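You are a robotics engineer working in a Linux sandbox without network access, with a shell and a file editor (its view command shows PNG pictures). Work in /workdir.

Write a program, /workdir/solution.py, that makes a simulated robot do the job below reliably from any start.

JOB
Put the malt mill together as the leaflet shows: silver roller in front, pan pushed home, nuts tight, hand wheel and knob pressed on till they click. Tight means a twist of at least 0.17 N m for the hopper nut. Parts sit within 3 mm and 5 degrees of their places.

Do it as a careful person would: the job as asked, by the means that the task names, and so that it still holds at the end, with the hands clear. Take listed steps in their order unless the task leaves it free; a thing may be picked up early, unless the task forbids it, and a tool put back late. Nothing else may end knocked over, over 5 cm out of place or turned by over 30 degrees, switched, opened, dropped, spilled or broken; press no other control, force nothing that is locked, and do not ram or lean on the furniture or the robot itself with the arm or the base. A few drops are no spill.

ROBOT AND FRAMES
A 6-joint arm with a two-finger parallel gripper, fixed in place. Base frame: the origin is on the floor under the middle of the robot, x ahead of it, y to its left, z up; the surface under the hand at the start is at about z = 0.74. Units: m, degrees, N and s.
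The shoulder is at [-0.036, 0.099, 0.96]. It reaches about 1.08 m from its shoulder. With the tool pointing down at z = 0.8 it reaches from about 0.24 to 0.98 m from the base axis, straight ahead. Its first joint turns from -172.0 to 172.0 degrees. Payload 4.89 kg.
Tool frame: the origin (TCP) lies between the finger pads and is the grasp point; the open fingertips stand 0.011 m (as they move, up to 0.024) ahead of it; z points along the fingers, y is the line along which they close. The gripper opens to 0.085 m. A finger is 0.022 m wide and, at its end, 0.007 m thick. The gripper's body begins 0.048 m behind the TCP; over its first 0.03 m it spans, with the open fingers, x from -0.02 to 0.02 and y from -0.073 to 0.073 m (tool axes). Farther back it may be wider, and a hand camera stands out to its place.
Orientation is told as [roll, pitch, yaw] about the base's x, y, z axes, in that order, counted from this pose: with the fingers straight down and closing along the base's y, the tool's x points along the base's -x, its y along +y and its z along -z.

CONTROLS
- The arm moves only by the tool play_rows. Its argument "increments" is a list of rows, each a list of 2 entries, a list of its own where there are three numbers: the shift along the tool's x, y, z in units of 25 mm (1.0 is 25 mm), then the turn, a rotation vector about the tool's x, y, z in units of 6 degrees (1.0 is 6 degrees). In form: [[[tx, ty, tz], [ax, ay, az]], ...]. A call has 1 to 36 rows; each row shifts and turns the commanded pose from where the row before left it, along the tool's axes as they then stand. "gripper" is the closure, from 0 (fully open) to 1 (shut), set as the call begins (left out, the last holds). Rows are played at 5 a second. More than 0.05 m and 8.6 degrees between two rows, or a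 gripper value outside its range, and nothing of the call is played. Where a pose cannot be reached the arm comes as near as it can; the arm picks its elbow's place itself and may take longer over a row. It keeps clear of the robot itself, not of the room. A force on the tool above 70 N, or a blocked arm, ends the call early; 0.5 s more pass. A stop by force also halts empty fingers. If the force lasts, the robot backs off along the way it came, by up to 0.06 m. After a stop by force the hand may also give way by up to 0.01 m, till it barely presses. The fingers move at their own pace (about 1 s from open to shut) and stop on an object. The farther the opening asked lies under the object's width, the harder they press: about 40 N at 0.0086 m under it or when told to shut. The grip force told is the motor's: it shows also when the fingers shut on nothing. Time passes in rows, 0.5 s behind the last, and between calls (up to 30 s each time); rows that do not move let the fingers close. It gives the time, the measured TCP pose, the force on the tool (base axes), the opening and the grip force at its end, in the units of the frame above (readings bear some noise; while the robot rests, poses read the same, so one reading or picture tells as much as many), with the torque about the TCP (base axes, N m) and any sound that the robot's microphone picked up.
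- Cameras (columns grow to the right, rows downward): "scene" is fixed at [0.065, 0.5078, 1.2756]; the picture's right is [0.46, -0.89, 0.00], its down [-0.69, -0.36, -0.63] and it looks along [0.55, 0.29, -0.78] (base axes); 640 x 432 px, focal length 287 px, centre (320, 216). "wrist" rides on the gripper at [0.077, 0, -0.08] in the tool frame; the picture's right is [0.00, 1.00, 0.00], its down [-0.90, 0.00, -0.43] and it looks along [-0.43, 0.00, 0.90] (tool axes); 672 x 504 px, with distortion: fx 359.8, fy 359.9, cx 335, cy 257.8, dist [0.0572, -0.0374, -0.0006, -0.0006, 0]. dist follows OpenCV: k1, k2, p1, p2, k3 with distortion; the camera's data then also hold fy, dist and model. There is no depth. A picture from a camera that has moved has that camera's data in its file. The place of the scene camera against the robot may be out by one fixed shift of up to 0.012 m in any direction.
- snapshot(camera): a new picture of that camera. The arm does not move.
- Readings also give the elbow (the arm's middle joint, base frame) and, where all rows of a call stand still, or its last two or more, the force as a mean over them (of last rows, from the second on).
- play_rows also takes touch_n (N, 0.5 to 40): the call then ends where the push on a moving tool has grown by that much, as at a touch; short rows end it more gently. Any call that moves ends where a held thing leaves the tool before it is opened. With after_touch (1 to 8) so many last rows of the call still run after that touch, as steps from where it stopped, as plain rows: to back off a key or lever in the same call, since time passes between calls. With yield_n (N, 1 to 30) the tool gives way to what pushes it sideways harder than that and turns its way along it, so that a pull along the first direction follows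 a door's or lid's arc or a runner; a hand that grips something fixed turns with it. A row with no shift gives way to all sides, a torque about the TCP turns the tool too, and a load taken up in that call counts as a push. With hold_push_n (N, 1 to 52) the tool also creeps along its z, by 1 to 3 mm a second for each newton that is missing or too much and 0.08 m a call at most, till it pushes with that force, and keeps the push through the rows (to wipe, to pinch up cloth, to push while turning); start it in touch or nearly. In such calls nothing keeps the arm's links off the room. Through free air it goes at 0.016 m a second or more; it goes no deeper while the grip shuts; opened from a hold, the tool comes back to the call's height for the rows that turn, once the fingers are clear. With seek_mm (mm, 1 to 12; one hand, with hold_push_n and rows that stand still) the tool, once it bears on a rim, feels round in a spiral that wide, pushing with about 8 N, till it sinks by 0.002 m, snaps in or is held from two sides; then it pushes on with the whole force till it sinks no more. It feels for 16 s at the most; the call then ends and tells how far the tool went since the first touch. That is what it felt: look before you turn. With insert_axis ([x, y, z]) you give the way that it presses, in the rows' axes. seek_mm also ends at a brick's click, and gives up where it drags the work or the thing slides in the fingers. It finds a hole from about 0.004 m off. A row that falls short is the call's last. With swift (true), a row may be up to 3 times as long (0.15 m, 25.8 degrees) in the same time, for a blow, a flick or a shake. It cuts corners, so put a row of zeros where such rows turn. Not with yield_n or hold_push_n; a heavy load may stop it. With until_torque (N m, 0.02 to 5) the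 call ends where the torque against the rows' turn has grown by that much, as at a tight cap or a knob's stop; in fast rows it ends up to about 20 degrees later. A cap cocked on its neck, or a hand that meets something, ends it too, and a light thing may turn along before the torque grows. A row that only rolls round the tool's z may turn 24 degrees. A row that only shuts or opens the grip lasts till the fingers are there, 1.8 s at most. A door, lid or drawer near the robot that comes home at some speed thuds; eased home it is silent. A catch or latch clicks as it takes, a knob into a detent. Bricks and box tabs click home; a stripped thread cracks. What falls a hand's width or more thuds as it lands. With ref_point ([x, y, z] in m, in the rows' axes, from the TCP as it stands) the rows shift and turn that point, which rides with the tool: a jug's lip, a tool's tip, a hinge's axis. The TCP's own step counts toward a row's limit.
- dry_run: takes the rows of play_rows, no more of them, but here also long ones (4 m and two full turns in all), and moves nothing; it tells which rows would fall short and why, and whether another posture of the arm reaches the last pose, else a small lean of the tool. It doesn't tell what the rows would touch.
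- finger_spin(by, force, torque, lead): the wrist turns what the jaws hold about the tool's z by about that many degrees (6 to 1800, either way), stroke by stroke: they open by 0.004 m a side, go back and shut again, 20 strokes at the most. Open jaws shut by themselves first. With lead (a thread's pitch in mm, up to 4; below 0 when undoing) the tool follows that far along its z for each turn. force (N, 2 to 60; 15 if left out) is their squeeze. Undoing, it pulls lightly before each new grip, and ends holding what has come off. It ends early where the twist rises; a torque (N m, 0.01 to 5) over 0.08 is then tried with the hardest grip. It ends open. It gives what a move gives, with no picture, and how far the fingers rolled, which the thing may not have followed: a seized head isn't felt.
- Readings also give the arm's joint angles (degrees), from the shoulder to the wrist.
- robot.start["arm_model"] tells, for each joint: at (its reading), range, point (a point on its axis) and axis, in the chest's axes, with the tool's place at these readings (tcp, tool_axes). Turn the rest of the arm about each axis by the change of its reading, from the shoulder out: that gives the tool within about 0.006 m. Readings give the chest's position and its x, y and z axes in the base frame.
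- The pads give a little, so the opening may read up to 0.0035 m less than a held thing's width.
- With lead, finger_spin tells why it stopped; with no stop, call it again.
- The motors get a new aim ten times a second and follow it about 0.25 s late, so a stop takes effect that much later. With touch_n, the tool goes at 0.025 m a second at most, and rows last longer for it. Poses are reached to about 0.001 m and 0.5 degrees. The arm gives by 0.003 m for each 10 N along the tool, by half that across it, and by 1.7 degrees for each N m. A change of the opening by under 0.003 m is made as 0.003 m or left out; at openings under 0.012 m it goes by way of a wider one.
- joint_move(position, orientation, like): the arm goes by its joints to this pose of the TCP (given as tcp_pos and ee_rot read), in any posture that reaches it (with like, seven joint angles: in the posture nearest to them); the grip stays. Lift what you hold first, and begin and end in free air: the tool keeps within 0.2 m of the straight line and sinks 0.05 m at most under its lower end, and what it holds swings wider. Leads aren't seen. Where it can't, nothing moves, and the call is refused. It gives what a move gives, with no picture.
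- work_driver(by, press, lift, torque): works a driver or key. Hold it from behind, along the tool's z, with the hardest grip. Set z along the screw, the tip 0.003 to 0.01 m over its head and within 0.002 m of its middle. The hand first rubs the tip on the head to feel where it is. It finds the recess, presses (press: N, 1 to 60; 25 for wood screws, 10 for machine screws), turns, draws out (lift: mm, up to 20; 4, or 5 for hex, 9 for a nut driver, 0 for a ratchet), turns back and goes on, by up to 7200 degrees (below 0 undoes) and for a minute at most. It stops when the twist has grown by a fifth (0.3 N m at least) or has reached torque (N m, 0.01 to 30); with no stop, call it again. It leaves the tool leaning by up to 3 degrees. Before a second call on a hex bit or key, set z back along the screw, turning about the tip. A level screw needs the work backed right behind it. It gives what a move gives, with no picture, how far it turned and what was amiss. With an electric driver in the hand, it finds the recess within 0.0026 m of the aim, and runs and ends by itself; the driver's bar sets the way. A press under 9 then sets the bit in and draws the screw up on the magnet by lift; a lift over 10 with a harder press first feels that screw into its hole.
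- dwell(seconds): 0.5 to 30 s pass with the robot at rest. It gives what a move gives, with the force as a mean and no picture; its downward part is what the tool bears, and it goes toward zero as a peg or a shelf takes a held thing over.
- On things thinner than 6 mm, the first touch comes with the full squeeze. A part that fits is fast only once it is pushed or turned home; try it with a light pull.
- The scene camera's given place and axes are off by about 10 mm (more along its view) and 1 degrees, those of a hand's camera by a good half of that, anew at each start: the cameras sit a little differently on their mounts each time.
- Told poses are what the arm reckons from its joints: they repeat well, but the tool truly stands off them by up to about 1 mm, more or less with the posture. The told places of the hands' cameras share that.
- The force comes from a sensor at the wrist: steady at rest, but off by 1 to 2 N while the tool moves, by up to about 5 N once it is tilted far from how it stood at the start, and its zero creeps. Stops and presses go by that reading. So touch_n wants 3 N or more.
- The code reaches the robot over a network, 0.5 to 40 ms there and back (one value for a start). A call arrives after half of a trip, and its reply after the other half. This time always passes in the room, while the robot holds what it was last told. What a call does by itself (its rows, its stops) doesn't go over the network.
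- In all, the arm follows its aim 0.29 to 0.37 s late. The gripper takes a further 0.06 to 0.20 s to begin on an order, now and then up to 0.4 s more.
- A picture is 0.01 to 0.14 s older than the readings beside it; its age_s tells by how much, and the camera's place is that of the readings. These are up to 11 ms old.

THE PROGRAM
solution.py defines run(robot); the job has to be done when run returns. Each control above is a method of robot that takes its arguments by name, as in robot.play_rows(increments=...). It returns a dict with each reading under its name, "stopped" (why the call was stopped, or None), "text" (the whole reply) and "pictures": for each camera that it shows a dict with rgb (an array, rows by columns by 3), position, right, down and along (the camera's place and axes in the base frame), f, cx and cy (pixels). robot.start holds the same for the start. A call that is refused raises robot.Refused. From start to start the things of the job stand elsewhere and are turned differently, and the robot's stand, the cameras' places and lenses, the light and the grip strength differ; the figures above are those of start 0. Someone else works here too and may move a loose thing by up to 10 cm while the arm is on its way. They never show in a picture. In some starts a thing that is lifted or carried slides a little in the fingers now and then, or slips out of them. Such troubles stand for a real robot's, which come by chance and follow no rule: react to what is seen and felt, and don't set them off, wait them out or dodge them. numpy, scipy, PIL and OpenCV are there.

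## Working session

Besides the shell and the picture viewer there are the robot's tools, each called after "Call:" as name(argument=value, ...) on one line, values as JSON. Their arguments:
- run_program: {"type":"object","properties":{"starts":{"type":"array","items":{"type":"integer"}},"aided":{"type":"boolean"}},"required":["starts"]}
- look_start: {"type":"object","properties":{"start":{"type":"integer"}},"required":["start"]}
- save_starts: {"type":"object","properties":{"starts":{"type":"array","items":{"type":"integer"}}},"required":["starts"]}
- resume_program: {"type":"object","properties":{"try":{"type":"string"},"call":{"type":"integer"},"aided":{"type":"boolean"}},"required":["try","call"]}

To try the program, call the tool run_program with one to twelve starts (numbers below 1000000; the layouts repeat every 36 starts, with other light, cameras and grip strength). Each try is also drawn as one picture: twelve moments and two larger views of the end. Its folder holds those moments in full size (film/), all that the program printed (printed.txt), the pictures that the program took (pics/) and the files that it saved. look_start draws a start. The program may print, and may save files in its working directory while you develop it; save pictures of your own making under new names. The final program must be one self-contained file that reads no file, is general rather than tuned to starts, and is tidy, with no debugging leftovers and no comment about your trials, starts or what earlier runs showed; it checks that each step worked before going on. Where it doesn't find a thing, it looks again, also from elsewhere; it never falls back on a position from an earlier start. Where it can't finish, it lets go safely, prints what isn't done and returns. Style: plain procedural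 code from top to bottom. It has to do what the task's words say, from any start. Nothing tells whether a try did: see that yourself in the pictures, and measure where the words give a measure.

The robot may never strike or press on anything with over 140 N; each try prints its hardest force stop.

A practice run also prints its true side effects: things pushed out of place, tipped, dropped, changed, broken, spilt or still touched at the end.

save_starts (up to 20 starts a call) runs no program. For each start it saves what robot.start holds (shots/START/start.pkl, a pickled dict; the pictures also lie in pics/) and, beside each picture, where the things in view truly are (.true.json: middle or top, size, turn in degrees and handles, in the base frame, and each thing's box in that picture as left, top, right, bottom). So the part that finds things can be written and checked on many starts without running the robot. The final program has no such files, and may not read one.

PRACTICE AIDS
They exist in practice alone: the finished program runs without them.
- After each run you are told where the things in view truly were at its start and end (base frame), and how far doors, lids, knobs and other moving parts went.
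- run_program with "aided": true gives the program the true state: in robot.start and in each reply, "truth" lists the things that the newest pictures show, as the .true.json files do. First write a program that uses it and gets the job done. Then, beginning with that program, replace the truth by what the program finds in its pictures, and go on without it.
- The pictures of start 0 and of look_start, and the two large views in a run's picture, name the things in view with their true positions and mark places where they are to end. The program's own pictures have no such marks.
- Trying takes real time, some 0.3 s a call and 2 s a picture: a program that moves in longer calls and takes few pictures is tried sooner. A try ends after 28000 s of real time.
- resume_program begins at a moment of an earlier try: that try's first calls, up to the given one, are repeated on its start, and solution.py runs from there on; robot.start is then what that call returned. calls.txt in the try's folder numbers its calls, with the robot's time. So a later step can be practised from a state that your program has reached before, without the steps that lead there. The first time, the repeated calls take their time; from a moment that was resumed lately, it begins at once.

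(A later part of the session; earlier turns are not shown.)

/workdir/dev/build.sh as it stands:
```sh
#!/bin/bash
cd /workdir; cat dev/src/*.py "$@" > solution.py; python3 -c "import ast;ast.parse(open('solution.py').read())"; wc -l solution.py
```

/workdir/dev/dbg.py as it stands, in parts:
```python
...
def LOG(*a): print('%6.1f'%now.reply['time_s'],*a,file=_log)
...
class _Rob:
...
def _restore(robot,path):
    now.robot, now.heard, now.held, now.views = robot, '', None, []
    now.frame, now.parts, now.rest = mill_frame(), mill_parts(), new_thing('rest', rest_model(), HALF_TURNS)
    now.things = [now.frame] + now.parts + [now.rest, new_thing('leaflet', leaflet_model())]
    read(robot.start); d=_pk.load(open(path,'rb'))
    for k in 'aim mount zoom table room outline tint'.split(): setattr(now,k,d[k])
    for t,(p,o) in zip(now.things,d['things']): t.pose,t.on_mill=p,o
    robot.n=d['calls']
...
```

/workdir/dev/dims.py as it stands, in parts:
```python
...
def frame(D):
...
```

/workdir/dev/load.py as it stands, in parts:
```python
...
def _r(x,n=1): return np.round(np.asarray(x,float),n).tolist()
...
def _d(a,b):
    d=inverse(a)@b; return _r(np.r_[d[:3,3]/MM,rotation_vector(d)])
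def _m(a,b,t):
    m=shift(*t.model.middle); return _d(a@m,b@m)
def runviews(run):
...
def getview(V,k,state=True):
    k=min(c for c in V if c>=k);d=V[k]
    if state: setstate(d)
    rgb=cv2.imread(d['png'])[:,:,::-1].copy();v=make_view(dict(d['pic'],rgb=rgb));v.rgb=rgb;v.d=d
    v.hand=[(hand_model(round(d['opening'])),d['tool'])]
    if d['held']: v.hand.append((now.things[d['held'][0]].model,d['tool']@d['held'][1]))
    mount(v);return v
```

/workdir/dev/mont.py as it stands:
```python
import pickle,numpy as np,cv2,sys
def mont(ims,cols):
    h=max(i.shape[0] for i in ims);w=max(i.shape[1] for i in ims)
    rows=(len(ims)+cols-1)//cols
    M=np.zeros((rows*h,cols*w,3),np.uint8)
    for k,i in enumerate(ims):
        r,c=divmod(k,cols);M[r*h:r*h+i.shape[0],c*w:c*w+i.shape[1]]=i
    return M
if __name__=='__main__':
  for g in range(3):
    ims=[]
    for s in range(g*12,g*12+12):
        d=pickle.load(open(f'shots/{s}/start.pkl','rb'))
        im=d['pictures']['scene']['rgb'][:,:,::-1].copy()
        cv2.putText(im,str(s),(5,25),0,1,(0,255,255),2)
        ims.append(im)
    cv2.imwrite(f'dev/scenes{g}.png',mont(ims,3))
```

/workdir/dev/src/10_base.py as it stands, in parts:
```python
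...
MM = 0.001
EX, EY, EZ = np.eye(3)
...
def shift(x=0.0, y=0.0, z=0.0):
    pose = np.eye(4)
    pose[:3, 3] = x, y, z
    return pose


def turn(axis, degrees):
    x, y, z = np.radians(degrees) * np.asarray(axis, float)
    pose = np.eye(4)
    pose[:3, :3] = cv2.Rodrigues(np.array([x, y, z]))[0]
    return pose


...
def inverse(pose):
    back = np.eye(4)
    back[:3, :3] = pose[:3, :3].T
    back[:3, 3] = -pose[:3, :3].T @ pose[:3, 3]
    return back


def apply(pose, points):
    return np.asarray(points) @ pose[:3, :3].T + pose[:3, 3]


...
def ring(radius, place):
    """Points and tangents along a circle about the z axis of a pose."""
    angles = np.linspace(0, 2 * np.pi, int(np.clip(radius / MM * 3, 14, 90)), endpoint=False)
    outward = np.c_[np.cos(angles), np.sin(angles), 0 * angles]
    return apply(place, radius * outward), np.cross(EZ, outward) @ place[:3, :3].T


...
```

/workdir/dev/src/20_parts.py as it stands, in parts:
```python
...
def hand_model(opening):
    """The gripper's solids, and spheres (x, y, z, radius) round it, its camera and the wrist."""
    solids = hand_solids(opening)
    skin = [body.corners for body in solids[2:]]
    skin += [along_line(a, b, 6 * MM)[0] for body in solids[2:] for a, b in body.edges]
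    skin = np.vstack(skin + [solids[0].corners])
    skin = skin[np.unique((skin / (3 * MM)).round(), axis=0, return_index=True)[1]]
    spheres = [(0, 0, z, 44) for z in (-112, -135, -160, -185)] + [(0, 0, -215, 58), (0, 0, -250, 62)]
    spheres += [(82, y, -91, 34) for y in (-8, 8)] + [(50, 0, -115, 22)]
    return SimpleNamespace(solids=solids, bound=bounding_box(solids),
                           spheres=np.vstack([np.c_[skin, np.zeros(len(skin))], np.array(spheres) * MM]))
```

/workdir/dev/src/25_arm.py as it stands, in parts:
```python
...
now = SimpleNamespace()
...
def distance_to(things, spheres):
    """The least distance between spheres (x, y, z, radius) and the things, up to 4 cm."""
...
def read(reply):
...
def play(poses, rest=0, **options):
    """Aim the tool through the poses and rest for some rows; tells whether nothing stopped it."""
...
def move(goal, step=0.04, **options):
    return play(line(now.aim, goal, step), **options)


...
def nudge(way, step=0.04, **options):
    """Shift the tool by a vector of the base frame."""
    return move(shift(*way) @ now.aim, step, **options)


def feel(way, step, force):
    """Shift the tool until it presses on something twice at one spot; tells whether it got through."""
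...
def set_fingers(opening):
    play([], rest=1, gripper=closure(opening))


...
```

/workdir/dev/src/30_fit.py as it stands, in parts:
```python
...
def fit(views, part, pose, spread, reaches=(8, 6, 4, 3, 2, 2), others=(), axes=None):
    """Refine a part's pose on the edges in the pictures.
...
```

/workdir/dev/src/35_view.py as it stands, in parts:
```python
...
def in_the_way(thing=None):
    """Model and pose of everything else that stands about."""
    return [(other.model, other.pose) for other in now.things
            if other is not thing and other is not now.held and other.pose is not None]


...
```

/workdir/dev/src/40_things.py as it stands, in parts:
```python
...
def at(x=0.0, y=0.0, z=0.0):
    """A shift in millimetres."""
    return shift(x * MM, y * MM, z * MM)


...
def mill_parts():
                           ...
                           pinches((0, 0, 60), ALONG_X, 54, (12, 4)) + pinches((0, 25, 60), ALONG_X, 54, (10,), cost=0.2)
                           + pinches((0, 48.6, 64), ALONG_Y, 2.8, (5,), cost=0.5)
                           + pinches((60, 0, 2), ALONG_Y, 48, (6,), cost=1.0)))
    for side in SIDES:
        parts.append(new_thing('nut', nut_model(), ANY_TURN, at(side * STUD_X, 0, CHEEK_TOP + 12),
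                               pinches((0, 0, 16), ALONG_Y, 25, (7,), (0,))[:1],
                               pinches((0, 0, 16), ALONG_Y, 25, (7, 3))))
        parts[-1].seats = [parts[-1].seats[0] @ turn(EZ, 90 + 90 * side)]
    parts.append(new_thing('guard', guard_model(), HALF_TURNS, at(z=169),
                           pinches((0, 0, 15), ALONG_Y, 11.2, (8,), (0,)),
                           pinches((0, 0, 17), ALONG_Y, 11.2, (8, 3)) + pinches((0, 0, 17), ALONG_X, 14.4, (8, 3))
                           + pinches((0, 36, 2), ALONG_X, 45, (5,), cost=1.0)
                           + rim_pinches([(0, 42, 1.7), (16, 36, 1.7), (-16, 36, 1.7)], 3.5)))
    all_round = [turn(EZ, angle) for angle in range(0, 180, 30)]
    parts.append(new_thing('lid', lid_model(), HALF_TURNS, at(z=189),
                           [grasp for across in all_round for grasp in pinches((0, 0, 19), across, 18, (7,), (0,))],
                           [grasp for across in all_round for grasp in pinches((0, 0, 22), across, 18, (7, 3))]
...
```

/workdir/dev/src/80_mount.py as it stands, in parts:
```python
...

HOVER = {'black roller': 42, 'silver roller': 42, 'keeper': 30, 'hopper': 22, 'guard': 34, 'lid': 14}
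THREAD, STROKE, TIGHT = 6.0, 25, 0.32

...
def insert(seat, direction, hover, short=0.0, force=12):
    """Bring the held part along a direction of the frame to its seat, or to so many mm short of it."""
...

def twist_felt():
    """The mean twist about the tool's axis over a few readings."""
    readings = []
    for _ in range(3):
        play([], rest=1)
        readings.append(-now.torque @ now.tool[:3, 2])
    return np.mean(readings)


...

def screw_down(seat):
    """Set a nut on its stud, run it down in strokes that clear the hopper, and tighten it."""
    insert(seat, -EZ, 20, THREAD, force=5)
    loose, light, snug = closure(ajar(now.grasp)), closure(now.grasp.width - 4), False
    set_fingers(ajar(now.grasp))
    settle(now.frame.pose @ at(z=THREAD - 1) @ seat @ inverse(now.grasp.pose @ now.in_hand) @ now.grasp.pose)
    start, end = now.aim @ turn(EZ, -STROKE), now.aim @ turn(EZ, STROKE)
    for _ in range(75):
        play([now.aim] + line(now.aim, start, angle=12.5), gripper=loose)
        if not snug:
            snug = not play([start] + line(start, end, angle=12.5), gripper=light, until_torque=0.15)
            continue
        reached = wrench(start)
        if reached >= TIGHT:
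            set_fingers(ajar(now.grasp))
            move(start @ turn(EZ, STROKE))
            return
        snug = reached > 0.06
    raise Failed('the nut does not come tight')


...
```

View /workdir/runs/026_start17/film.png

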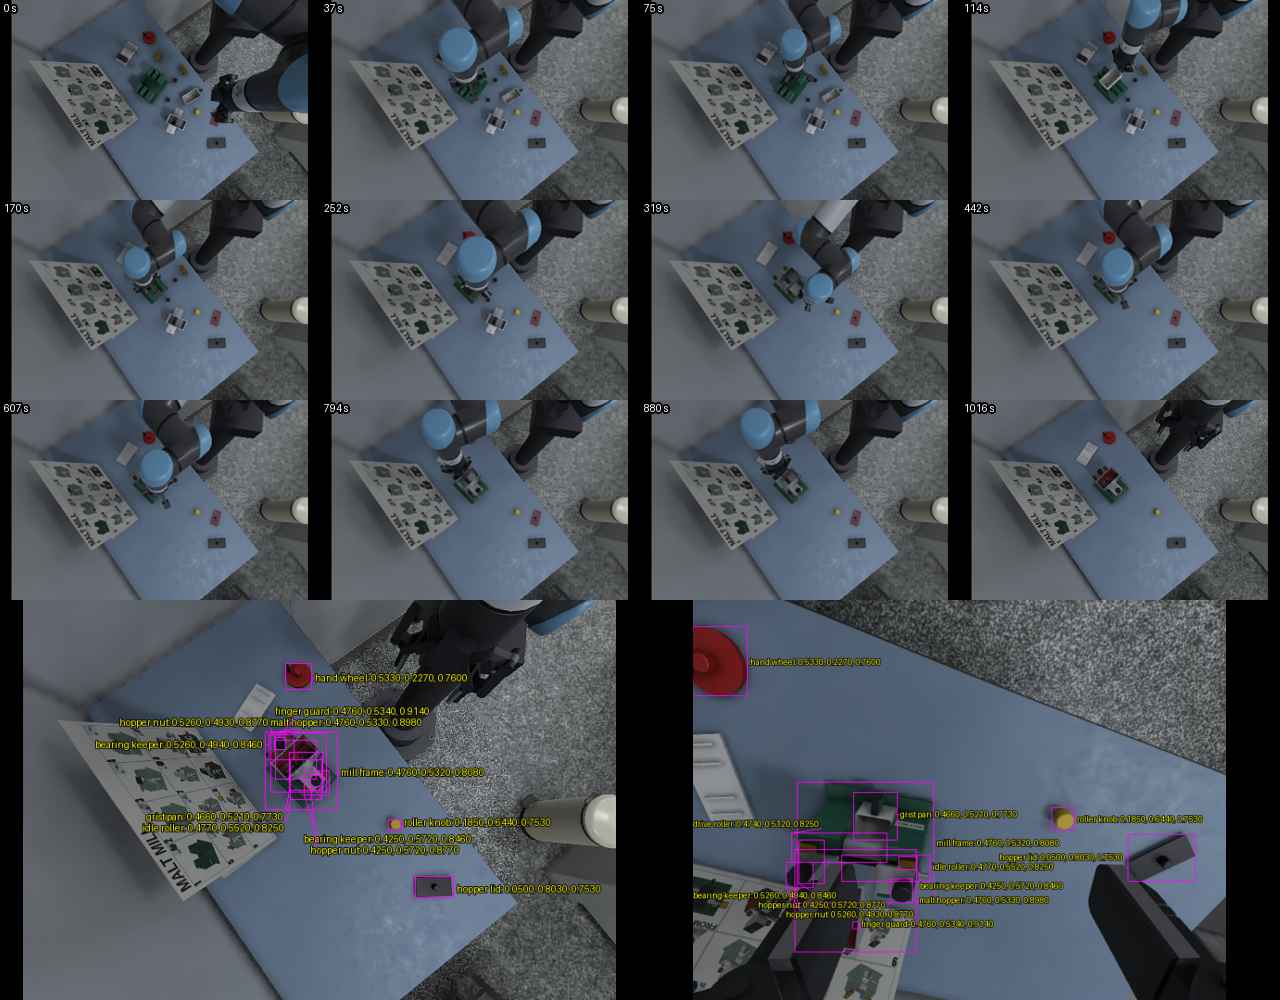

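```bash
cd /workdir && ls runs; ls runs/026_start17 | head -30; sed -n '283,335p' runs/026_start17/calls.txt | cut -c1-200; grep -n -i 'guard' runs/02[0-4]*/log.txt runs/01[7-9]*/log.txt | cut -c1-220 | head -30
```

```text
002_start1
004_start0
005_start0
006_start0
007_start17
008_start1
008_start27
008_start4
009_start1
010_start1
011_start17
012_start17
013_start17
014_start17
015_start17
016_start17
017_start17
018_start17
019_start17
020_start15
021_start15
022_start15
023_start15
024_start15
025_start15
026_start17
calls.txt
film
film.png
log.txt
pics
printed.txt
solution.py
state_105.pkl
state_123.pkl
state_140.pkl
state_159.pkl
state_175.pkl
state_30.pkl
state_336.pkl
state_48.pkl
state_497.pkl
state_67.pkl
state_87.pkl
views.pkl
283 569.8 s play_rows
284 571.7 s play_rows
285 572.5 s play_rows
286 573.4 s play_rows
287 574.3 s play_rows
288 575.6 s play_rows
289 576.6 s play_rows
290 577.5 s play_rows
291 578.4 s play_rows
292 579.3 s play_rows
293 580.1 s play_rows
294 581.0 s play_rows
295 581.9 s play_rows
296 582.8 s play_rows
297 583.6 s play_rows
298 584.5 s play_rows
299 585.4 s play_rows
300 586.2 s play_rows
301 587.1 s play_rows
302 588.0 s play_rows
303 588.9 s play_rows
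304 589.7 s play_rows
305 590.6 s play_rows
306 591.5 s play_rows
307 592.3 s play_rows
308 593.3 s play_rows
309 594.2 s play_rows
310 595.0 s play_rows
311 595.9 s play_rows
312 596.8 s play_rows
313 597.7 s play_rows
314 598.5 s play_rows
315 599.4 s play_rows
316 600.3 s play_rows
317 601.2 s play_rows
318 602.0 s play_rows
319 602.9 s play_rows
320 603.8 s play_rows
321 604.6 s play_rows
322 605.5 s play_rows
323 606.4 s play_rows
324 607.3 s play_rows
325 608.1 s play_rows
326 609.0 s play_rows
327 609.9 s play_rows
328 610.8 s play_rows
329 611.6 s play_rows
330 612.5 s play_rows
331 613.4 s play_rows
332 615.1 s play_rows
333 616.6 s play_rows
334 617.5 s play_rows
335 619.1 s play_rows
runs/020_start15/log.txt:20:  31.8    fit ['guard'] moved [-0.2, -0.2, -0.1, 0.0, 0.0, -0.4] share 0.95
runs/024_start15/log.txt:1: 612.4 plan guard (0.23, [0.0, 0.0, -1.0], [0.0, 0.0, -1.0])
runs/024_start15/log.txt:2: 612.4 > take guard
runs/024_start15/log.txt:5: 615.9    fit ['guard'] moved [0.1, 0.2, -0.0, -0.0, -0.0, 0.0] share 0.94
runs/024_start15/log.txt:8: 621.4    fit ['guard'] moved [0.3, 0.1, 0.1, 0.0, -0.0, -0.0] share 0.79
runs/024_start15/log.txt:24: 642.4    fit ['guard'] moved [0.8, 1.4, -0.7, 0.8, -0.4, 0.6] share 0.57
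runs/017_start17/log.txt:20:  34.3    fit ['guard'] moved [0.0, -0.2, -0.2, -0.0, -0.0, -0.5] share 0.95
```

```bash
cd /workdir && cut -c1-230 runs/024_start15/log.txt | head -60; cat dev/load.py | head -60
```

```text
 612.4 plan guard (0.23, [0.0, 0.0, -1.0], [0.0, 0.0, -1.0])
 612.4 > take guard
 615.9 #354 play_rows 14 {'gripper': 0.66} F [0.8, 0.8, 0.7] T [-0.11, 0.11, 0.01] w 29.3  
 615.9 #355 look 0
 615.9    fit ['guard'] moved [0.1, 0.2, -0.0, -0.0, -0.0, 0.0] share 0.94
 621.4 #358 play_rows 10 {'touch_n': 8.0} F [0.1, 0.5, 0.8] T [-0.08, 0.0, 0.02] w 29.3  
 621.4 #359 look 1
 621.4    fit ['guard'] moved [0.3, 0.1, 0.1, 0.0, -0.0, -0.0] share 0.79
 623.0 #360 play_rows 1 {'gripper': 0.99} F [-0.2, 0.8, 1.0] T [-0.12, -0.03, 0.01] w 12.0  
 624.7 #362 look 2
 624.7    in hand [-0.3, -0.0, -0.1, 0.1, -0.7, 0.1] share 0.83
 624.7 > line_up
 629.9 #364 look 3
 629.9    fit ['frame'] moved [0.1, -1.3, -0.0, 0.0, -0.0, -0.6] share 0.53
 629.9    in hand [-0.2, 0.2, -0.2, -0.1, -0.5, -0.1] share 0.83
 633.3 way [-0.3, 0.3, -33.7]
 637.0 #368 play_rows 36 {'touch_n': 12.0} F [0.3, 0.8, 1.0] T [-0.1, 0.06, 0.0] w 12.0 stopped in row 16: the force on the tool changed by as much as was asked; the commanded pose now lies on the row's line, as far along as the t
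 639.2 #369 play_rows 29 {'touch_n': 12.0} F [0.4, 0.5, 1.3] T [-0.05, 0.06, 0.0] w 12.0 stopped in row 8: the force on the tool  
 639.2 way [-1.2, -0.3, -25.5]
 639.2 > release
 640.7 #370 play_rows 1 {'gripper': 0.77} F [0.1, 0.4, 0.4] T [-0.06, 0.01, 0.01] w 18.7  
 642.4 #372 look 4
 642.4    fit ['frame'] moved [-0.1, -0.1, -0.1, -0.0, -0.0, -0.2] share 0.55
 642.4    fit ['guard'] moved [0.8, 1.4, -0.7, 0.8, -0.4, 0.6] share 0.57
 642.4 STATE p8 call 372
 642.4 plan lid (0.15, [0.0, 0.0, -1.0], [0.0, 0.0, -1.0])
 642.4 > take lid
 646.9 #373 play_rows 18 {'gripper': 0.58} F [1.2, 0.7, 0.3] T [-0.1, 0.17, 0.01] w 35.5  
 646.9 #374 look 5
 646.9    fit ['lid'] moved [-0.1, -0.3, -0.2, 0.0, 0.0, -1.1] share 0.84
 654.8 #379 play_rows 11 {'touch_n': 8.0} F [0.9, 0.8, 0.7] T [-0.11, 0.12, 0.01] w 35.5  
 654.8 #380 look 6
 654.8    fit ['lid'] moved [0.2, 0.3, 0.0, 0.0, 0.0, 0.5] share 0.77
 656.4 #381 play_rows 1 {'gripper': 0.91} F [0.7, 0.8, 0.8] T [-0.12, 0.08, 0.01] w 18.0  
 658.0 #383 look 7
 658.0    in hand [-0.2, 0.4, 0.1, 0.0, 0.5, -0.7] share 0.85
 658.0 > line_up
 664.5 #385 look 8
 664.5    fit ['frame'] moved [-0.1, 0.2, -0.1, 0.0, -0.0, 0.2] share 0.58
 664.5    in hand [-0.6, 0.0, -0.5, 0.3, 0.9, -0.5] share 0.89
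 667.9 way [-0.4, -0.1, -14.0]
 671.9 #389 play_rows 17 {'touch_n': 12.0} F [0.6, 1.4, 10.6] T [-0.48, 0.41, 0.0] w 18.5  
 671.9 way [-0.8, -0.5, -2.0]
 671.9 > release
 673.4 #390 play_rows 1 {'gripper': 0.69} F [0.4, 0.9, 0.5] T [-0.13, 0.05, 0.01] w 26.7  
 675.1 #392 look 9
 675.1    fit ['frame'] moved [0.5, 0.2, -0.1, 0.0, -0.0, 0.1] share 0.61
 675.1    fit ['lid'] moved [-0.1, -0.6, 2.6, -3.2, 0.4, 0.8] share 0.75
 675.1 STATE p9 call 392
 675.1 plan knob (2.57, [-0.71, 0.0, -0.71], [0.54, -0.46, -0.71])
 675.1 > take knob
 682.2 #393 play_rows 31 {'gripper': 0.46} F [-0.9, -0.2, -0.2] T [0.05, -0.11, 0.06] w 45.5  
 682.2 #394 look 10
 682.2    fit ['knob'] moved [0.5, 0.3, 0.0, 0.0, 0.0, -4.4] share 0.73
 687.6 #397 play_rows 10 {'touch_n': 8.0} F [-0.9, 0.2, 0.8] T [0.03, -0.02, 0.02] w 45.5  
 687.6 #398 look 11
 687.6    fit ['knob'] moved [0.1, -0.2, 0.2, -0.0, 0.0, -0.0] share 0.81
 689.1 #399 play_rows 1 {'gripper': 0.79} F [-1.0, 0.0, 1.2] T [0.05, 0.0, 0.04] w 27.5  
 690.8 #401 look 12
 690.8    in hand [0.8, 0.3, -1.2, 0.0, -0.1, 0.0] share 0.97
import glob,pickle,time,sys
sys.path.insert(0,'/workdir/dev')
for f in sorted(glob.glob('/workdir/dev/src/*.py')): exec(compile(open(f).read(),f,'exec'))
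from mont import mont
def L(p): return pickle.load(open(p,'rb'))
def loadview(p,own=False):
    d=L(p);v=make_view(d['pic']);v.rgb=d['pic']['rgb'];v.tool=d['tool'];v.hand=[(hand_model(round(d['opening'])),d['tool'])];v.truth=d.get('truth');v.d=d
    if own: now.mount,now.zoom=d['mount'],d['zoom']
    mount(v);return v
def draw(view,items,s=1,pad=15,gain=1.3,size=None,full=False,others=()):
    px=np.vstack([project(view,apply(p,visible_edges(view,m,p,others)[0])) for m,p in items]+[np.zeros((0,2))])
    if full or not len(px): x0,y0,x1,y1=0,0,672,504
    else: x0,y0=np.maximum(px.min(0)-pad,0).astype(int);x1,y1=(px.max(0)+pad).astype(int)
    im=view.rgb[y0:y1,x0:x1,::-1]
    if size: s=size/max(im.shape[:2])
    im=cv2.resize(np.clip(im*gain,0,255).astype(np.uint8),None,fx=s,fy=s,interpolation=cv2.INTER_CUBIC if s>1 else cv2.INTER_AREA)
    for u,v in (px-[x0,y0]+0.5)*s-0.5: cv2.circle(im,(int(u*16),int(v*16)),12 if s>1.5 else 6,(255,0,255),-1,cv2.LINE_AA,4)
    return im
now.things,now.held,now.room,now.table,now.mount,now.zoom=[],None,None,0.74,np.eye(4),1.0
def state(path):
    now.frame,now.parts=mill_frame(),mill_parts()
    now.things=[now.frame]+now.parts+[new_thing('rest',rest_model()),new_thing('leaflet',leaflet_model())]
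    d=L(glob.glob('/workdir/runs/'+path)[0]); now.aim,now.mount,now.zoom,now.table,now.room=[d[k] for k in('aim','mount','zoom','table','room')]; now.tool=now.aim; now.opening=85
    for t,(p,o) in zip(now.things,d['things']): t.pose,t.on_mill=p,o
np.set_printoptions(precision=3,suppress=True,linewidth=160)
VERB=False
def LOG(*a):
    if VERB: print(*a)
def _r(x,n=1): return np.round(np.asarray(x,float),n).tolist()
_NAMES={'mill frame':'frame','grist pan':'pan','drive roller':'silver roller','idle roller':'black roller','bearing keeper':'keeper','malt hopper':'hopper','finger guard':'guard','hopper lid':'lid','hopper nut':'nut','hand wheel':'hand wheel','roller knob':'knob','roller rest':'rest'}
def _truth_pose(t):
    n=_NAMES[t['name']];p=shift(t['centre'][0],t['centre'][1],0.74)@turn(EZ,t['yaw'])
    if n=='pan': p=p@at(0,12.75)
    if 'roller' in n: p=p@turn(EZ,90 if 'silver' in n else -90)@at(-10.7,0,6)
    return n,p
def fresh():
    now.frame,now.parts=mill_frame(),mill_parts()
    now.things=[now.frame]+now.parts+[new_thing('rest',rest_model(),HALF_TURNS),new_thing('leaflet',leaflet_model())]
    now.held,now.room,now.table,now.mount,now.zoom=None,None,0.74,np.eye(4),1.0
    now.rest=now.things[-2]; now.heard=''; now.outline=None
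def _d(a,b):
    d=inverse(a)@b; return _r(np.r_[d[:3,3]/MM,rotation_vector(d)])
def _m(a,b,t):
    m=shift(*t.model.middle); return _d(a@m,b@m)
def runviews(run):
    folder=sorted(glob.glob('/workdir/runs/%s*'%run))[0];V={}
    with open(folder+'/views.pkl','rb') as f:
        while True:
            try: d=pickle.load(f)
            except Exception: break
            d['folder']=folder;V[d['calls']]=d
    pics=sorted(glob.glob(folder+'/pics/*_wrist.png'),key=lambda p:int(p.split('/')[-1].split('_')[0]))[1:]
    for d,p in zip(list(V.values())[::-1],pics[::-1]): d['png']=p
    fresh();return V
def setstate(d):
    for k in 'aim tool opening mount zoom table room outline tint'.split(): setattr(now,k,d[k])
    for t,(p,o) in zip(now.things,d['things']): t.pose,t.on_mill=p,o
    now.held=None
    if d['held']:
        now.held,now.in_hand=now.things[d['held'][0]],d['held'][1];now.grasp=SimpleNamespace(pose=d['held'][2],width=d['held'][3])
```

```bash
cd /workdir && sed -n '60,100p' dev/load.py; cat dev/show.py; grep -n 'look' runs/026*/log.txt | awk '$2>900 && $2<950' | head -20; grep -n 'look' runs/026*/log.txt | awk '$2>315 && $2<360'
```

```text
        now.held,now.in_hand=now.things[d['held'][0]],d['held'][1];now.grasp=SimpleNamespace(pose=d['held'][2],width=d['held'][3])
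def getview(V,k,state=True):
    k=min(c for c in V if c>=k);d=V[k]
    if state: setstate(d)
    rgb=cv2.imread(d['png'])[:,:,::-1].copy();v=make_view(dict(d['pic'],rgb=rgb));v.rgb=rgb;v.d=d
    v.hand=[(hand_model(round(d['opening'])),d['tool'])]
    if d['held']: v.hand.append((now.things[d['held'][0]].model,d['tool']@d['held'][1]))
    mount(v);return v
# usage: show.py run call1 call2 ... [-n names] : draws believed models over views
exec(open('/workdir/dev/load.py').read())
import argparse
ap=argparse.ArgumentParser();ap.add_argument('run');ap.add_argument('k',nargs='+',type=int);ap.add_argument('-n',default='');ap.add_argument('-s',type=float,default=1);ap.add_argument('-c',type=int,default=2);ap.add_argument('--crop',default='');ap.add_argument('--raw',action='store_true');ap.add_argument('-g',type=float,default=1.2)
a=ap.parse_args()
V=runviews(a.run);ims=[]
for k in a.k:
    v=getview(V,k)
    items=[(t.model,t.pose) for t in now.things if t.pose is not None and (not a.n or t.name in a.n.split(',')) and t is not now.held]
    if now.held: items.append((now.held.model,now.tool@now.in_hand))
    im=draw(v,[] if a.raw else items,s=a.s,full=True,others=in_the_way(),gain=a.g)
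    if a.crop:
        x0,y0,x1,y1=[int(int(x)*a.s) for x in a.crop.split(',')];im=im[y0:y1,x0:x1].copy()
    cv2.putText(im,str(v.d['calls']),(5,20),0,.7,(0,255,255),2);ims.append(im)
cv2.imwrite('/workdir/dev/v.png',mont(ims,min(a.c,len(ims))))
265: 904.6 #500 look
268: 911.4 #505 look
270: 914.6 #508 look
273: 920.2 #510 look
280: 934.0 #517 look
283: 938.6 #520 look
286: 942.1 #522 look
292: 944.5 #524 look
295: 947.1 #526 look
296: 949.9 #528 look
200: 319.2 #161 look
208: 336.6 #169 look
211: 338.9 #171 look
212: 341.6 #173 look
213: 344.1 #175 look
219: 349.8 #177 look
222: 356.1 #182 look
224: 359.3 #185 look
```

```bash
cd /workdir && python3 dev/show.py 026 517 520 522 161 -n guard,nut,hopper
```

```text
(no output)
```

View /workdir/dev/v.png

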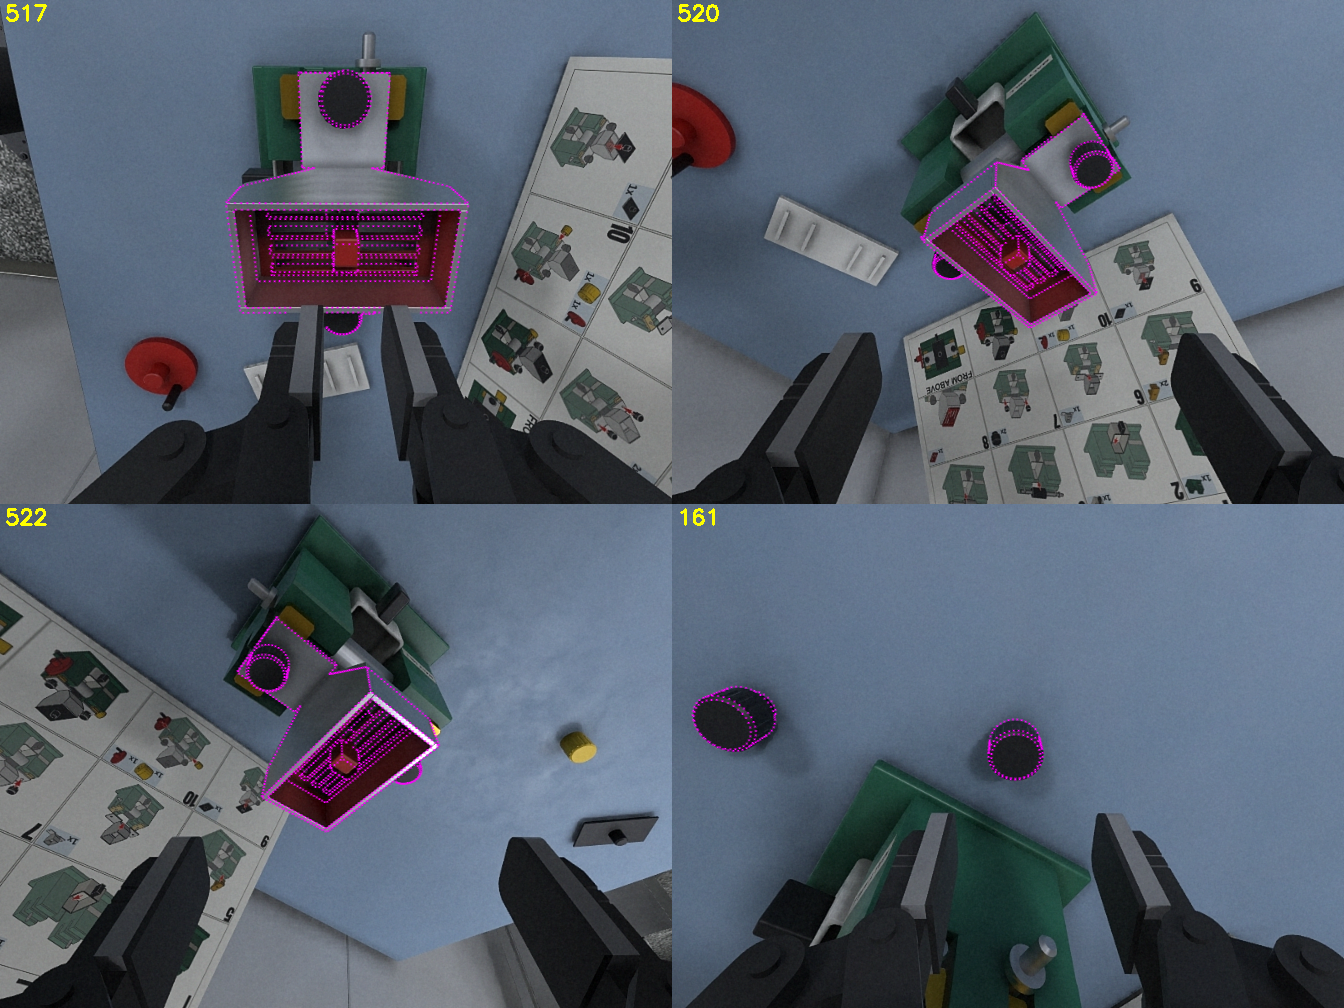

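```bash
cd /workdir && cat > dev/t9.py <<'E'
exec(open('/workdir/dev/load.py').read())
V=runviews('026')
vs=[getview(V,k) for k in (517,520,522)]
g=[t for t in now.things if t.name=='guard'][0]
p0=now.frame.pose@g.seats[0]
for z in (0,-3,-6,-9):
    p,s=fit(vs,g.model,at(z=z)@p0,(0.003,0.003,0.004,2,2,2),(4,3,2,2),in_the_way(g))
    print(z,_m(p0,p,g),s)
v=getview(V,161)
n=[t for t in now.things if t.name=='nut']
tool=now.tool
print(_d(now.frame.pose,tool))
for d in (0.06,0.065,0.07):
    t=tool@shift(z=d)
    hand=hand_model(43).spheres; sp=np.c_[apply(t,hand[:,:3]),hand[:,3]]
    print(d,[(x.name,round(distance_to([x],sp)*1e3,1)) for x in now.things if distance_to([x],sp)<0.02])
    for x in now.things:
        if x.name in('frame','black roller','silver roller','keeper','hopper'):
            D=[distance_to([x],sp[i:i+1]) for i in range(len(sp))]; i=np.argmin(D)
            if D[i]<0.02: print('   ',x.name,_r(hand[i]/MM),_r(apply(inverse(now.frame.pose),sp[i,:3])/MM))
E
python3 dev/t9.py; sed -n '198,206p' runs/026*/log.txt | cut -c1-250
```

```text
0 [0.1, 0.0, -1.0, -0.1, -0.7, 0.1] 0.4244031830238727
-3 [0.1, 0.3, -5.5, 0.2, -0.4, 0.1] 0.8689175769612711
-6 [0.1, 0.3, -5.6, 0.2, -0.2, 0.1] 0.8674579624134521
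-9 [0.4, 0.3, -8.0, 0.4, 3.4, 0.2] 0.48829787234042554
[-128.9, -16.4, 102.3, -51.5, 172.3, 0.7]
0.06 [('frame', np.float64(6.0)), ('silver roller', np.float64(18.1)), ('keeper', np.float64(10.0)), ('hopper', np.float64(9.0)), ('nut', np.float64(7.8))]
    frame [0.0, 0.0, -112.0, 44.0] [-129.0, -16.8, 154.3]
    silver roller [-19.5, -33.2, -27.8, 0.0] [-94.4, -33.1, 70.0]
    keeper [0.0, 0.0, -112.0, 44.0] [-129.0, -16.8, 154.3]
    hopper [0.0, 0.0, -112.0, 44.0] [-129.0, -16.8, 154.3]
0.065 [('frame', np.float64(6.0)), ('silver roller', np.float64(15.3)), ('keeper', np.float64(10.0)), ('hopper', np.float64(9.0)), ('nut', np.float64(7.8))]
    frame [0.0, 0.0, -112.0, 44.0] [-129.0, -16.7, 149.3]
    silver roller [0.0, 0.0, -112.0, 44.0] [-129.0, -16.7, 149.3]
    keeper [0.0, 0.0, -112.0, 44.0] [-129.0, -16.7, 149.3]
    hopper [0.0, 0.0, -112.0, 44.0] [-129.0, -16.7, 149.3]
0.07 [('frame', np.float64(6.0)), ('black roller', np.float64(15.6)), ('silver roller', np.float64(10.3)), ('keeper', np.float64(10.0)), ('hopper', np.float64(9.0)), ('nut', np.float64(7.8))]
    frame [0.0, 0.0, -112.0, 44.0] [-129.0, -16.7, 144.3]
    black roller [0.0, 0.0, -112.0, 44.0] [-129.0, -16.7, 144.3]
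    silver roller [0.0, 0.0, -112.0, 44.0] [-129.0, -16.7, 144.3]
    keeper [0.0, 0.0, -112.0, 44.0] [-129.0, -16.7, 144.3]
    hopper [0.0, 0.0, -112.0, 44.0] [-129.0, -16.7, 144.3]
 312.9 plan nut 0.42
 312.9 > take nut #159 cpu 26
 319.2 #161 look
 319.2    fit nut [0.5, 0.1, 0.1, -0.0, -0.0, 0.1] 0.78
 324.7 #164 11 {'touch_n': 8.0} F [-0.2, -0.2, 2.4] w 43.2 stopped in row 11: force on the tool chan 
 325.9 #165 3 {'touch_n': 8.0} F [-0.4, 0.1, 2.0] w 43.2 stopped in row 3: force on the tool chang 
 325.9 TROUBLE the fingers met something on their way to the nut
 325.9 > clear_hand #165 cpu 27
 329.4 #166 8 {'touch_n': 12.0} F [0.1, 0.1, -0.3] w 43.2  
```

```bash
cd /workdir && cat > dev/t9.py <<'E'
exec(open('/workdir/dev/load.py').read())
V=runviews('026')
for k in (161,177,182):
    v=getview(V,k)
    print(k,[_r(apply(inverse(now.frame.pose),t.pose[:3,3])/MM) for t in now.things if t.name=='nut'],_d(now.frame.pose,now.tool))
E
python3 dev/t9.py; ls runs/026*/film; sed -n '160,168p' runs/026*/calls.txt
```

```text
161 [[-129.1, -17.3, -0.1], [-73.0, -130.0, 0.0]] [-128.9, -16.4, 102.3, -51.5, 172.3, 0.7]
177 [[-121.5, -76.8, 0.2], [-73.1, -130.1, 0.1]] [-121.0, -77.1, 102.1, -129.2, 124.6, 0.6]
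182 [[-121.5, -76.7, 0.2], [-73.1, -130.1, 0.1]] [-121.9, -76.2, 33.3, -129.6, 124.9, -0.2]
00_0s.png
01_37s.png
02_75s.png
03_114s.png
04_170s.png
05_252s.png
06_319s.png
07_442s.png
08_607s.png
09_794s.png
10_880s.png
11_1016s.png
160 319.2 s play_rows
161 319.2 s snapshot
162 320.7 s play_rows
163 321.8 s play_rows
164 324.7 s play_rows
165 325.9 s play_rows
166 329.4 s play_rows
167 335.2 s play_rows
168 336.6 s play_rows
```

```bash
cd /workdir && cat > dev/e9.py <<'E'

def run(robot):
    robot=_Rob(robot)
    _restore(robot,'/workdir/runs/026_start17/state_159.pkl')
    now.aim=now.tool
    home=now.aim
    for dyaw in (0,-33,-15,20,57):
        move(shift(z=0.03)@home); move(shift(z=0.03)@home@turn(EZ,dyaw)); move(home@turn(EZ,dyaw)@shift(z=0.015),0.01,rest=3)
        f0,t0=now.force,now.torque
        feel(0.03*now.aim[:3,2],0.002,5)
        LOG('yaw',dyaw,'stop',_d(now.frame.pose,now.tool))
        for k in range(4):
            nudge(-1*MM*EZ,rest=3)
            f=now.tool[:3,:3].T@(now.force-f0); t=now.tool[:3,:3].T@(now.torque-t0)
            LOG('  z',_d(now.frame.pose,now.tool)[2],'f',_r(f),'t',_r(t,2),'at',_r(np.cross(f,t)/max(f@f,1)/MM))
            if np.linalg.norm(f)>9 or now.tool[2,3]<now.table+0.028: break
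        if dyaw==0: robot.snapshot(camera='scene') if False else None
    move(shift(z=0.05)@home)
E
sed -i 's/HALF_TURNS, at(z=169)/HALF_TURNS, at(z=163.3)/' dev/src/40_things.py; sed -i "s/'guard': 34/'guard': 40/" dev/src/80_mount.py
dev/build.sh dev/dbg.py dev/e9.py
```

```text
1847 solution.py
```

Call:
resume_program(try="026_start17", call=163)

```text
start 17: the program ran to its end; ended at 392 s after 43 calls; force stops 0; side effects: none; picture: runs/027_start17/film.png
truly, at the start (base frame, m): mill frame middle [0.475, 0.533, 0.808], turned -117.0 degrees; grist pan middle [0.225, 0.551, 0.761], turned -50.0 degrees; drive roller middle [0.648, 0.308, 0.762], turned -113.0 degrees; idle roller middle [0.659, 0.392, 0.762], turned -113.0 degrees; bearing keeper middle [0.296, 0.409, 0.755], turned -140.0 degrees; bearing keeper middle [0.455, 0.341, 0.755], turned 168.0 degrees; malt hopper middle [0.307, 0.712, 0.777], turned -106.0 degrees; finger guard middle [0.069, 0.661, 0.751], turned 169.0 degrees; hopper lid middle [0.05, 0.803, 0.753], turned 101.0 degrees; hopper nut middle [0.364, 0.598, 0.752], turned 56.0 degrees; hopper nut middle [0.339, 0.475, 0.752], turned 28.0 degrees; hand wheel middle [0.533, 0.227, 0.76], turned -11.0 degrees; roller knob middle [0.185, 0.644, 0.753], turned 107.0 degrees
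truly, at the end (base frame, m): mill frame middle [0.476, 0.532, 0.808], turned -38.0 degrees; grist pan middle [0.466, 0.521, 0.773], turned -38.0 degrees; drive roller middle [0.474, 0.512, 0.825], turned 52.0 degrees; idle roller middle [0.477, 0.552, 0.825], turned -128.0 degrees; bearing keeper middle [0.426, 0.571, 0.846], turned 144.0 degrees; bearing keeper middle [0.526, 0.494, 0.846], turned 142.0 degrees; malt hopper middle [0.477, 0.533, 0.898], turned -38.0 degrees; finger guard middle [0.069, 0.661, 0.751], turned 169.0 degrees; hopper lid middle [0.05, 0.803, 0.753], turned 101.0 degrees; hopper nut middle [0.333, 0.547, 0.752], turned 50.0 degrees; hopper nut middle [0.339, 0.475, 0.752], turned 28.0 degrees; hand wheel middle [0.533, 0.227, 0.76], turned -11.0 degrees; roller knob middle [0.185, 0.644, 0.753], turned 107.0 degrees; mill leaflet middle [0.735, 0.656, 0.873], turned -44.0 degrees; roller rest middle [0.653, 0.35, 0.745], turned -23.0 degrees
```

```bash
cd /workdir; cut -c1-200 runs/027*/log.txt
```

```text
 329.0 #163 15 {'touch_n': 5.0} F [1.1, -0.2, 1.9] w 43.2 stopped in row 12: the force on the tool changed by as much as was asked; the commanded pose now lies on the row's line, as far along as the t
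 330.3 #164 7 {'touch_n': 5.0} F [1.1, -0.2, 1.2] w 43.2 stopped in row 4: force on the tool chang 
 330.3 yaw 0 stop [-128.4, -17.0, 41.2, -51.5, 172.0, -0.2]
 331.7   z 41.3 f [0.1, -0.5, -2.3] t [-0.01, -0.12, 0.02] at [-51.2, 3.5, -4.1]
 333.2   z 41.2 f [-0.1, -0.9, -3.8] t [-0.03, -0.19, 0.04] at [-49.3, 6.6, -0.3]
 334.7   z 41.0 f [0.1, -1.7, -6.0] t [-0.06, -0.31, 0.06] at [-50.0, 9.9, -3.6]
 336.1   z 40.8 f [-1.5, -1.4, -7.8] t [-0.01, -0.3, 0.03] at [-36.7, 2.5, 6.7]
 343.1 #172 15 {'touch_n': 5.0} F [-4.0, 3.4, -1.3] w 42.7 stopped in row 4: force on the tool chang 
 344.2 #173 27 {'touch_n': 5.0} F [-1.8, 4.4, 0.6] w 43.2 stopped in row 3: force on the tool chang 
 344.2 yaw -33 stop [-129.6, -14.5, 81.3, -94.9, 147.0, -4.2]
 345.7   z 81.2 f [-5.1, 10.3, 53.0] t [-2.39, 0.76, -0.25] at [-14.5, -43.5, 7.0]
 351.9 #178 15 {'touch_n': 5.0} F [-0.9, 0.6, -0.6] w 43.7 stopped in row 3: force on the tool chang 
 353.0 #179 15 {'touch_n': 5.0} F [-1.3, 1.5, -1.1] w 43.7 stopped in row 3: force on the tool chang 
 354.5 #180 15 {'touch_n': 5.0} F [-3.0, 0.0, -0.8] w 43.7 stopped in row 5: force on the tool chang 
 355.9 #181 13 {'touch_n': 5.0} F [-2.7, 0.0, -1.6] w 43.7 stopped in row 4: force on the tool chang 
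 357.1 #182 11 {'touch_n': 5.0} F [-2.1, -1.2, -1.4] w 43.7 stopped in row 3: force on the tool chang 
 358.2 #183 10 {'touch_n': 5.0} F [0.2, 0.5, -0.2] w 43.7 stopped in row 3: force on the tool chang 
 358.2 yaw -15 stop [-125.5, -13.8, 48.1, -69.8, 159.9, -2.5]
 359.6   z 47.7 f [3.8, -0.6, -1.4] t [0.13, -0.28, 0.21] at [-29.6, -58.0, -60.1]
 361.1   z 46.8 f [3.5, -0.3, -1.2] t [0.13, -0.23, 0.22] at [-25.4, -66.2, -55.4]
 362.6   z 46.8 f [3.3, -0.4, -1.1] t [0.1, -0.21, 0.22] at [-26.6, -67.3, -53.4]
 364.1   z 45.2 f [4.3, -0.7, -2.0] t [0.11, -0.27, 0.26] at [-31.7, -58.2, -47.5]
 371.9 #191 15 {'touch_n': 5.0} F [-1.2, 0.6, 0.8] w 43.7 stopped in row 14: force on the tool chan 
 373.1 #192 5 {'touch_n': 5.0} F [-0.5, 0.0, 0.7] w 43.7 stopped in row 3: force on the tool chang 
 373.1 yaw 20 stop [-122.5, -13.4, 36.8, -19.5, 173.3, -0.5]
 374.6   z 36.9 f [-0.9, 0.8, -2.4] t [0.12, -0.1, -0.04] at [-38.4, -45.6, -0.9]
 376.1   z 36.7 f [-1.0, 0.5, -4.1] t [0.13, -0.19, -0.01] at [-43.8, -29.7, 6.7]
 377.5   z 36.4 f [-1.0, 0.2, -6.2] t [0.16, -0.3, 0.01] at [-47.6, -24.4, 6.7]
 379.0   z 36.2 f [-0.5, -0.2, -8.6] t [0.17, -0.45, 0.05] at [-52.5, -19.3, 3.6]
 388.5 #200 15 {'touch_n': 5.0} F [0.1, -0.2, 1.0] w 43.7  
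 388.5 yaw 57 stop [-122.7, -13.6, 28.5, 36.6, 170.7, 2.4]
 389.9   z 27.4 f [0.2, 0.3, -0.6] t [0.03, -0.02, -0.01] at [-13.5, -16.3, -10.7]
```

```bash
cd /workdir && ls runs/027*/film runs/027*/pics | head -30; python3 -c "
import cv2,glob,sys
sys.path.insert(0,'dev')
from mont import mont
fs=sorted(glob.glob('runs/027*/film/*.png'))
ims=[]
for f in fs[:12]:
    im=cv2.imread(f); print(f,im.shape)
    im=cv2.resize(cv2.convertScaleAbs(im[90:280,240:470],alpha=1.8),None,fx=2,fy=2,interpolation=cv2.INTER_CUBIC); cv2.putText(im,f.split('/')[-1],(5,20),0,.6,(0,255,255),2); ims.append(im)
cv2.imwrite('dev/v.png',mont([ims[i] for i in (1,2,5,8,9,10)],3))
"
```

```text
runs/027_start17/film:
00_0s.png
01_18s.png
02_44s.png
03_75s.png
04_96s.png
05_114s.png
06_153s.png
07_182s.png
08_224s.png
09_269s.png
10_336s.png
11_392s.png
runs/027_start17/film/00_0s.png (400, 640, 3)
runs/027_start17/film/01_18s.png (400, 640, 3)
runs/027_start17/film/02_44s.png (400, 640, 3)
runs/027_start17/film/03_75s.png (400, 640, 3)
runs/027_start17/film/04_96s.png (400, 640, 3)
runs/027_start17/film/05_114s.png (400, 640, 3)
runs/027_start17/film/06_153s.png (400, 640, 3)
runs/027_start17/film/07_182s.png (400, 640, 3)
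runs/027_start17/film/08_224s.png (400, 640, 3)
runs/027_start17/film/09_269s.png (400, 640, 3)
runs/027_start17/film/10_336s.png (400, 640, 3)
runs/027_start17/film/11_392s.png (400, 640, 3)ls: cannot access 'runs/027*/pics': No such file or directory
```

View /workdir/dev/v.png

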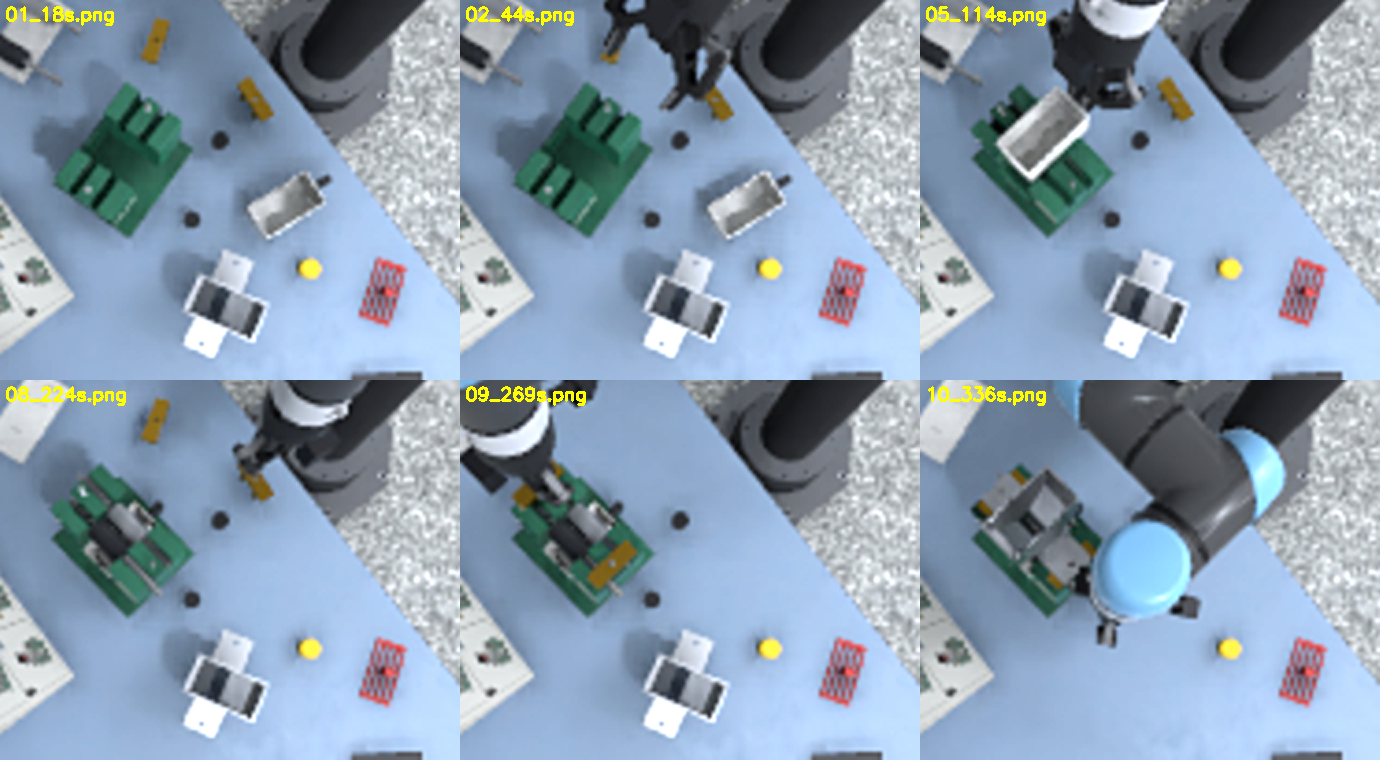

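```bash
cd /workdir && python3 - <<'E'
import re
p='dev/src/20_parts.py'; s=open(p).read()
s=s.replace("""    skin = np.vstack(skin + [solids[0].corners])
""","""    skin = np.vstack(skin + [solids[0].corners, ring(0.058, shift(z=-0.082))[0]])
""")
s=s.replace("spheres = [(0, 0, z, 44) for z in (-112, -135, -160, -185)] +","spheres = [(0, 0, z, 56) for z in (-120, -150, -180)] +")
open(p,'w').write(s)
p='dev/src/80_mount.py'; s=open(p).read()
a=s.index('def twist_felt'); b=s.index('def screw_down')
s=s[:a]+'''def twist_felt(poses):
    """The twist about the tool's axis at the end of a move."""
    play(poses)
    return -now.torque @ now.tool[:3, 2]


def wrench(start):
    """One slow stroke with a firm grip, ending once the nut is tight; gives the twist that it came to."""
    zero, twists = np.mean([twist_felt([start]) for _ in range(4)]), [0.0, 0.0]
    set_fingers(0)
    for angle in range(3, 2 * STROKE, 3):
        twists.append(twist_felt([start @ turn(EZ, angle)]) - zero)
        if np.mean(twists[-3:]) >= TIGHT:
            break
    LOG('twists', _r(twists, 2))
    return np.mean(twists[-3:])


'''+s[b:]
s=s.replace('6.0, 25, 0.32','6.0, 25, 0.3')
open(p,'w').write(s)
E
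dev/build.sh dev/dbg.py
```

```text
1824 solution.py
```

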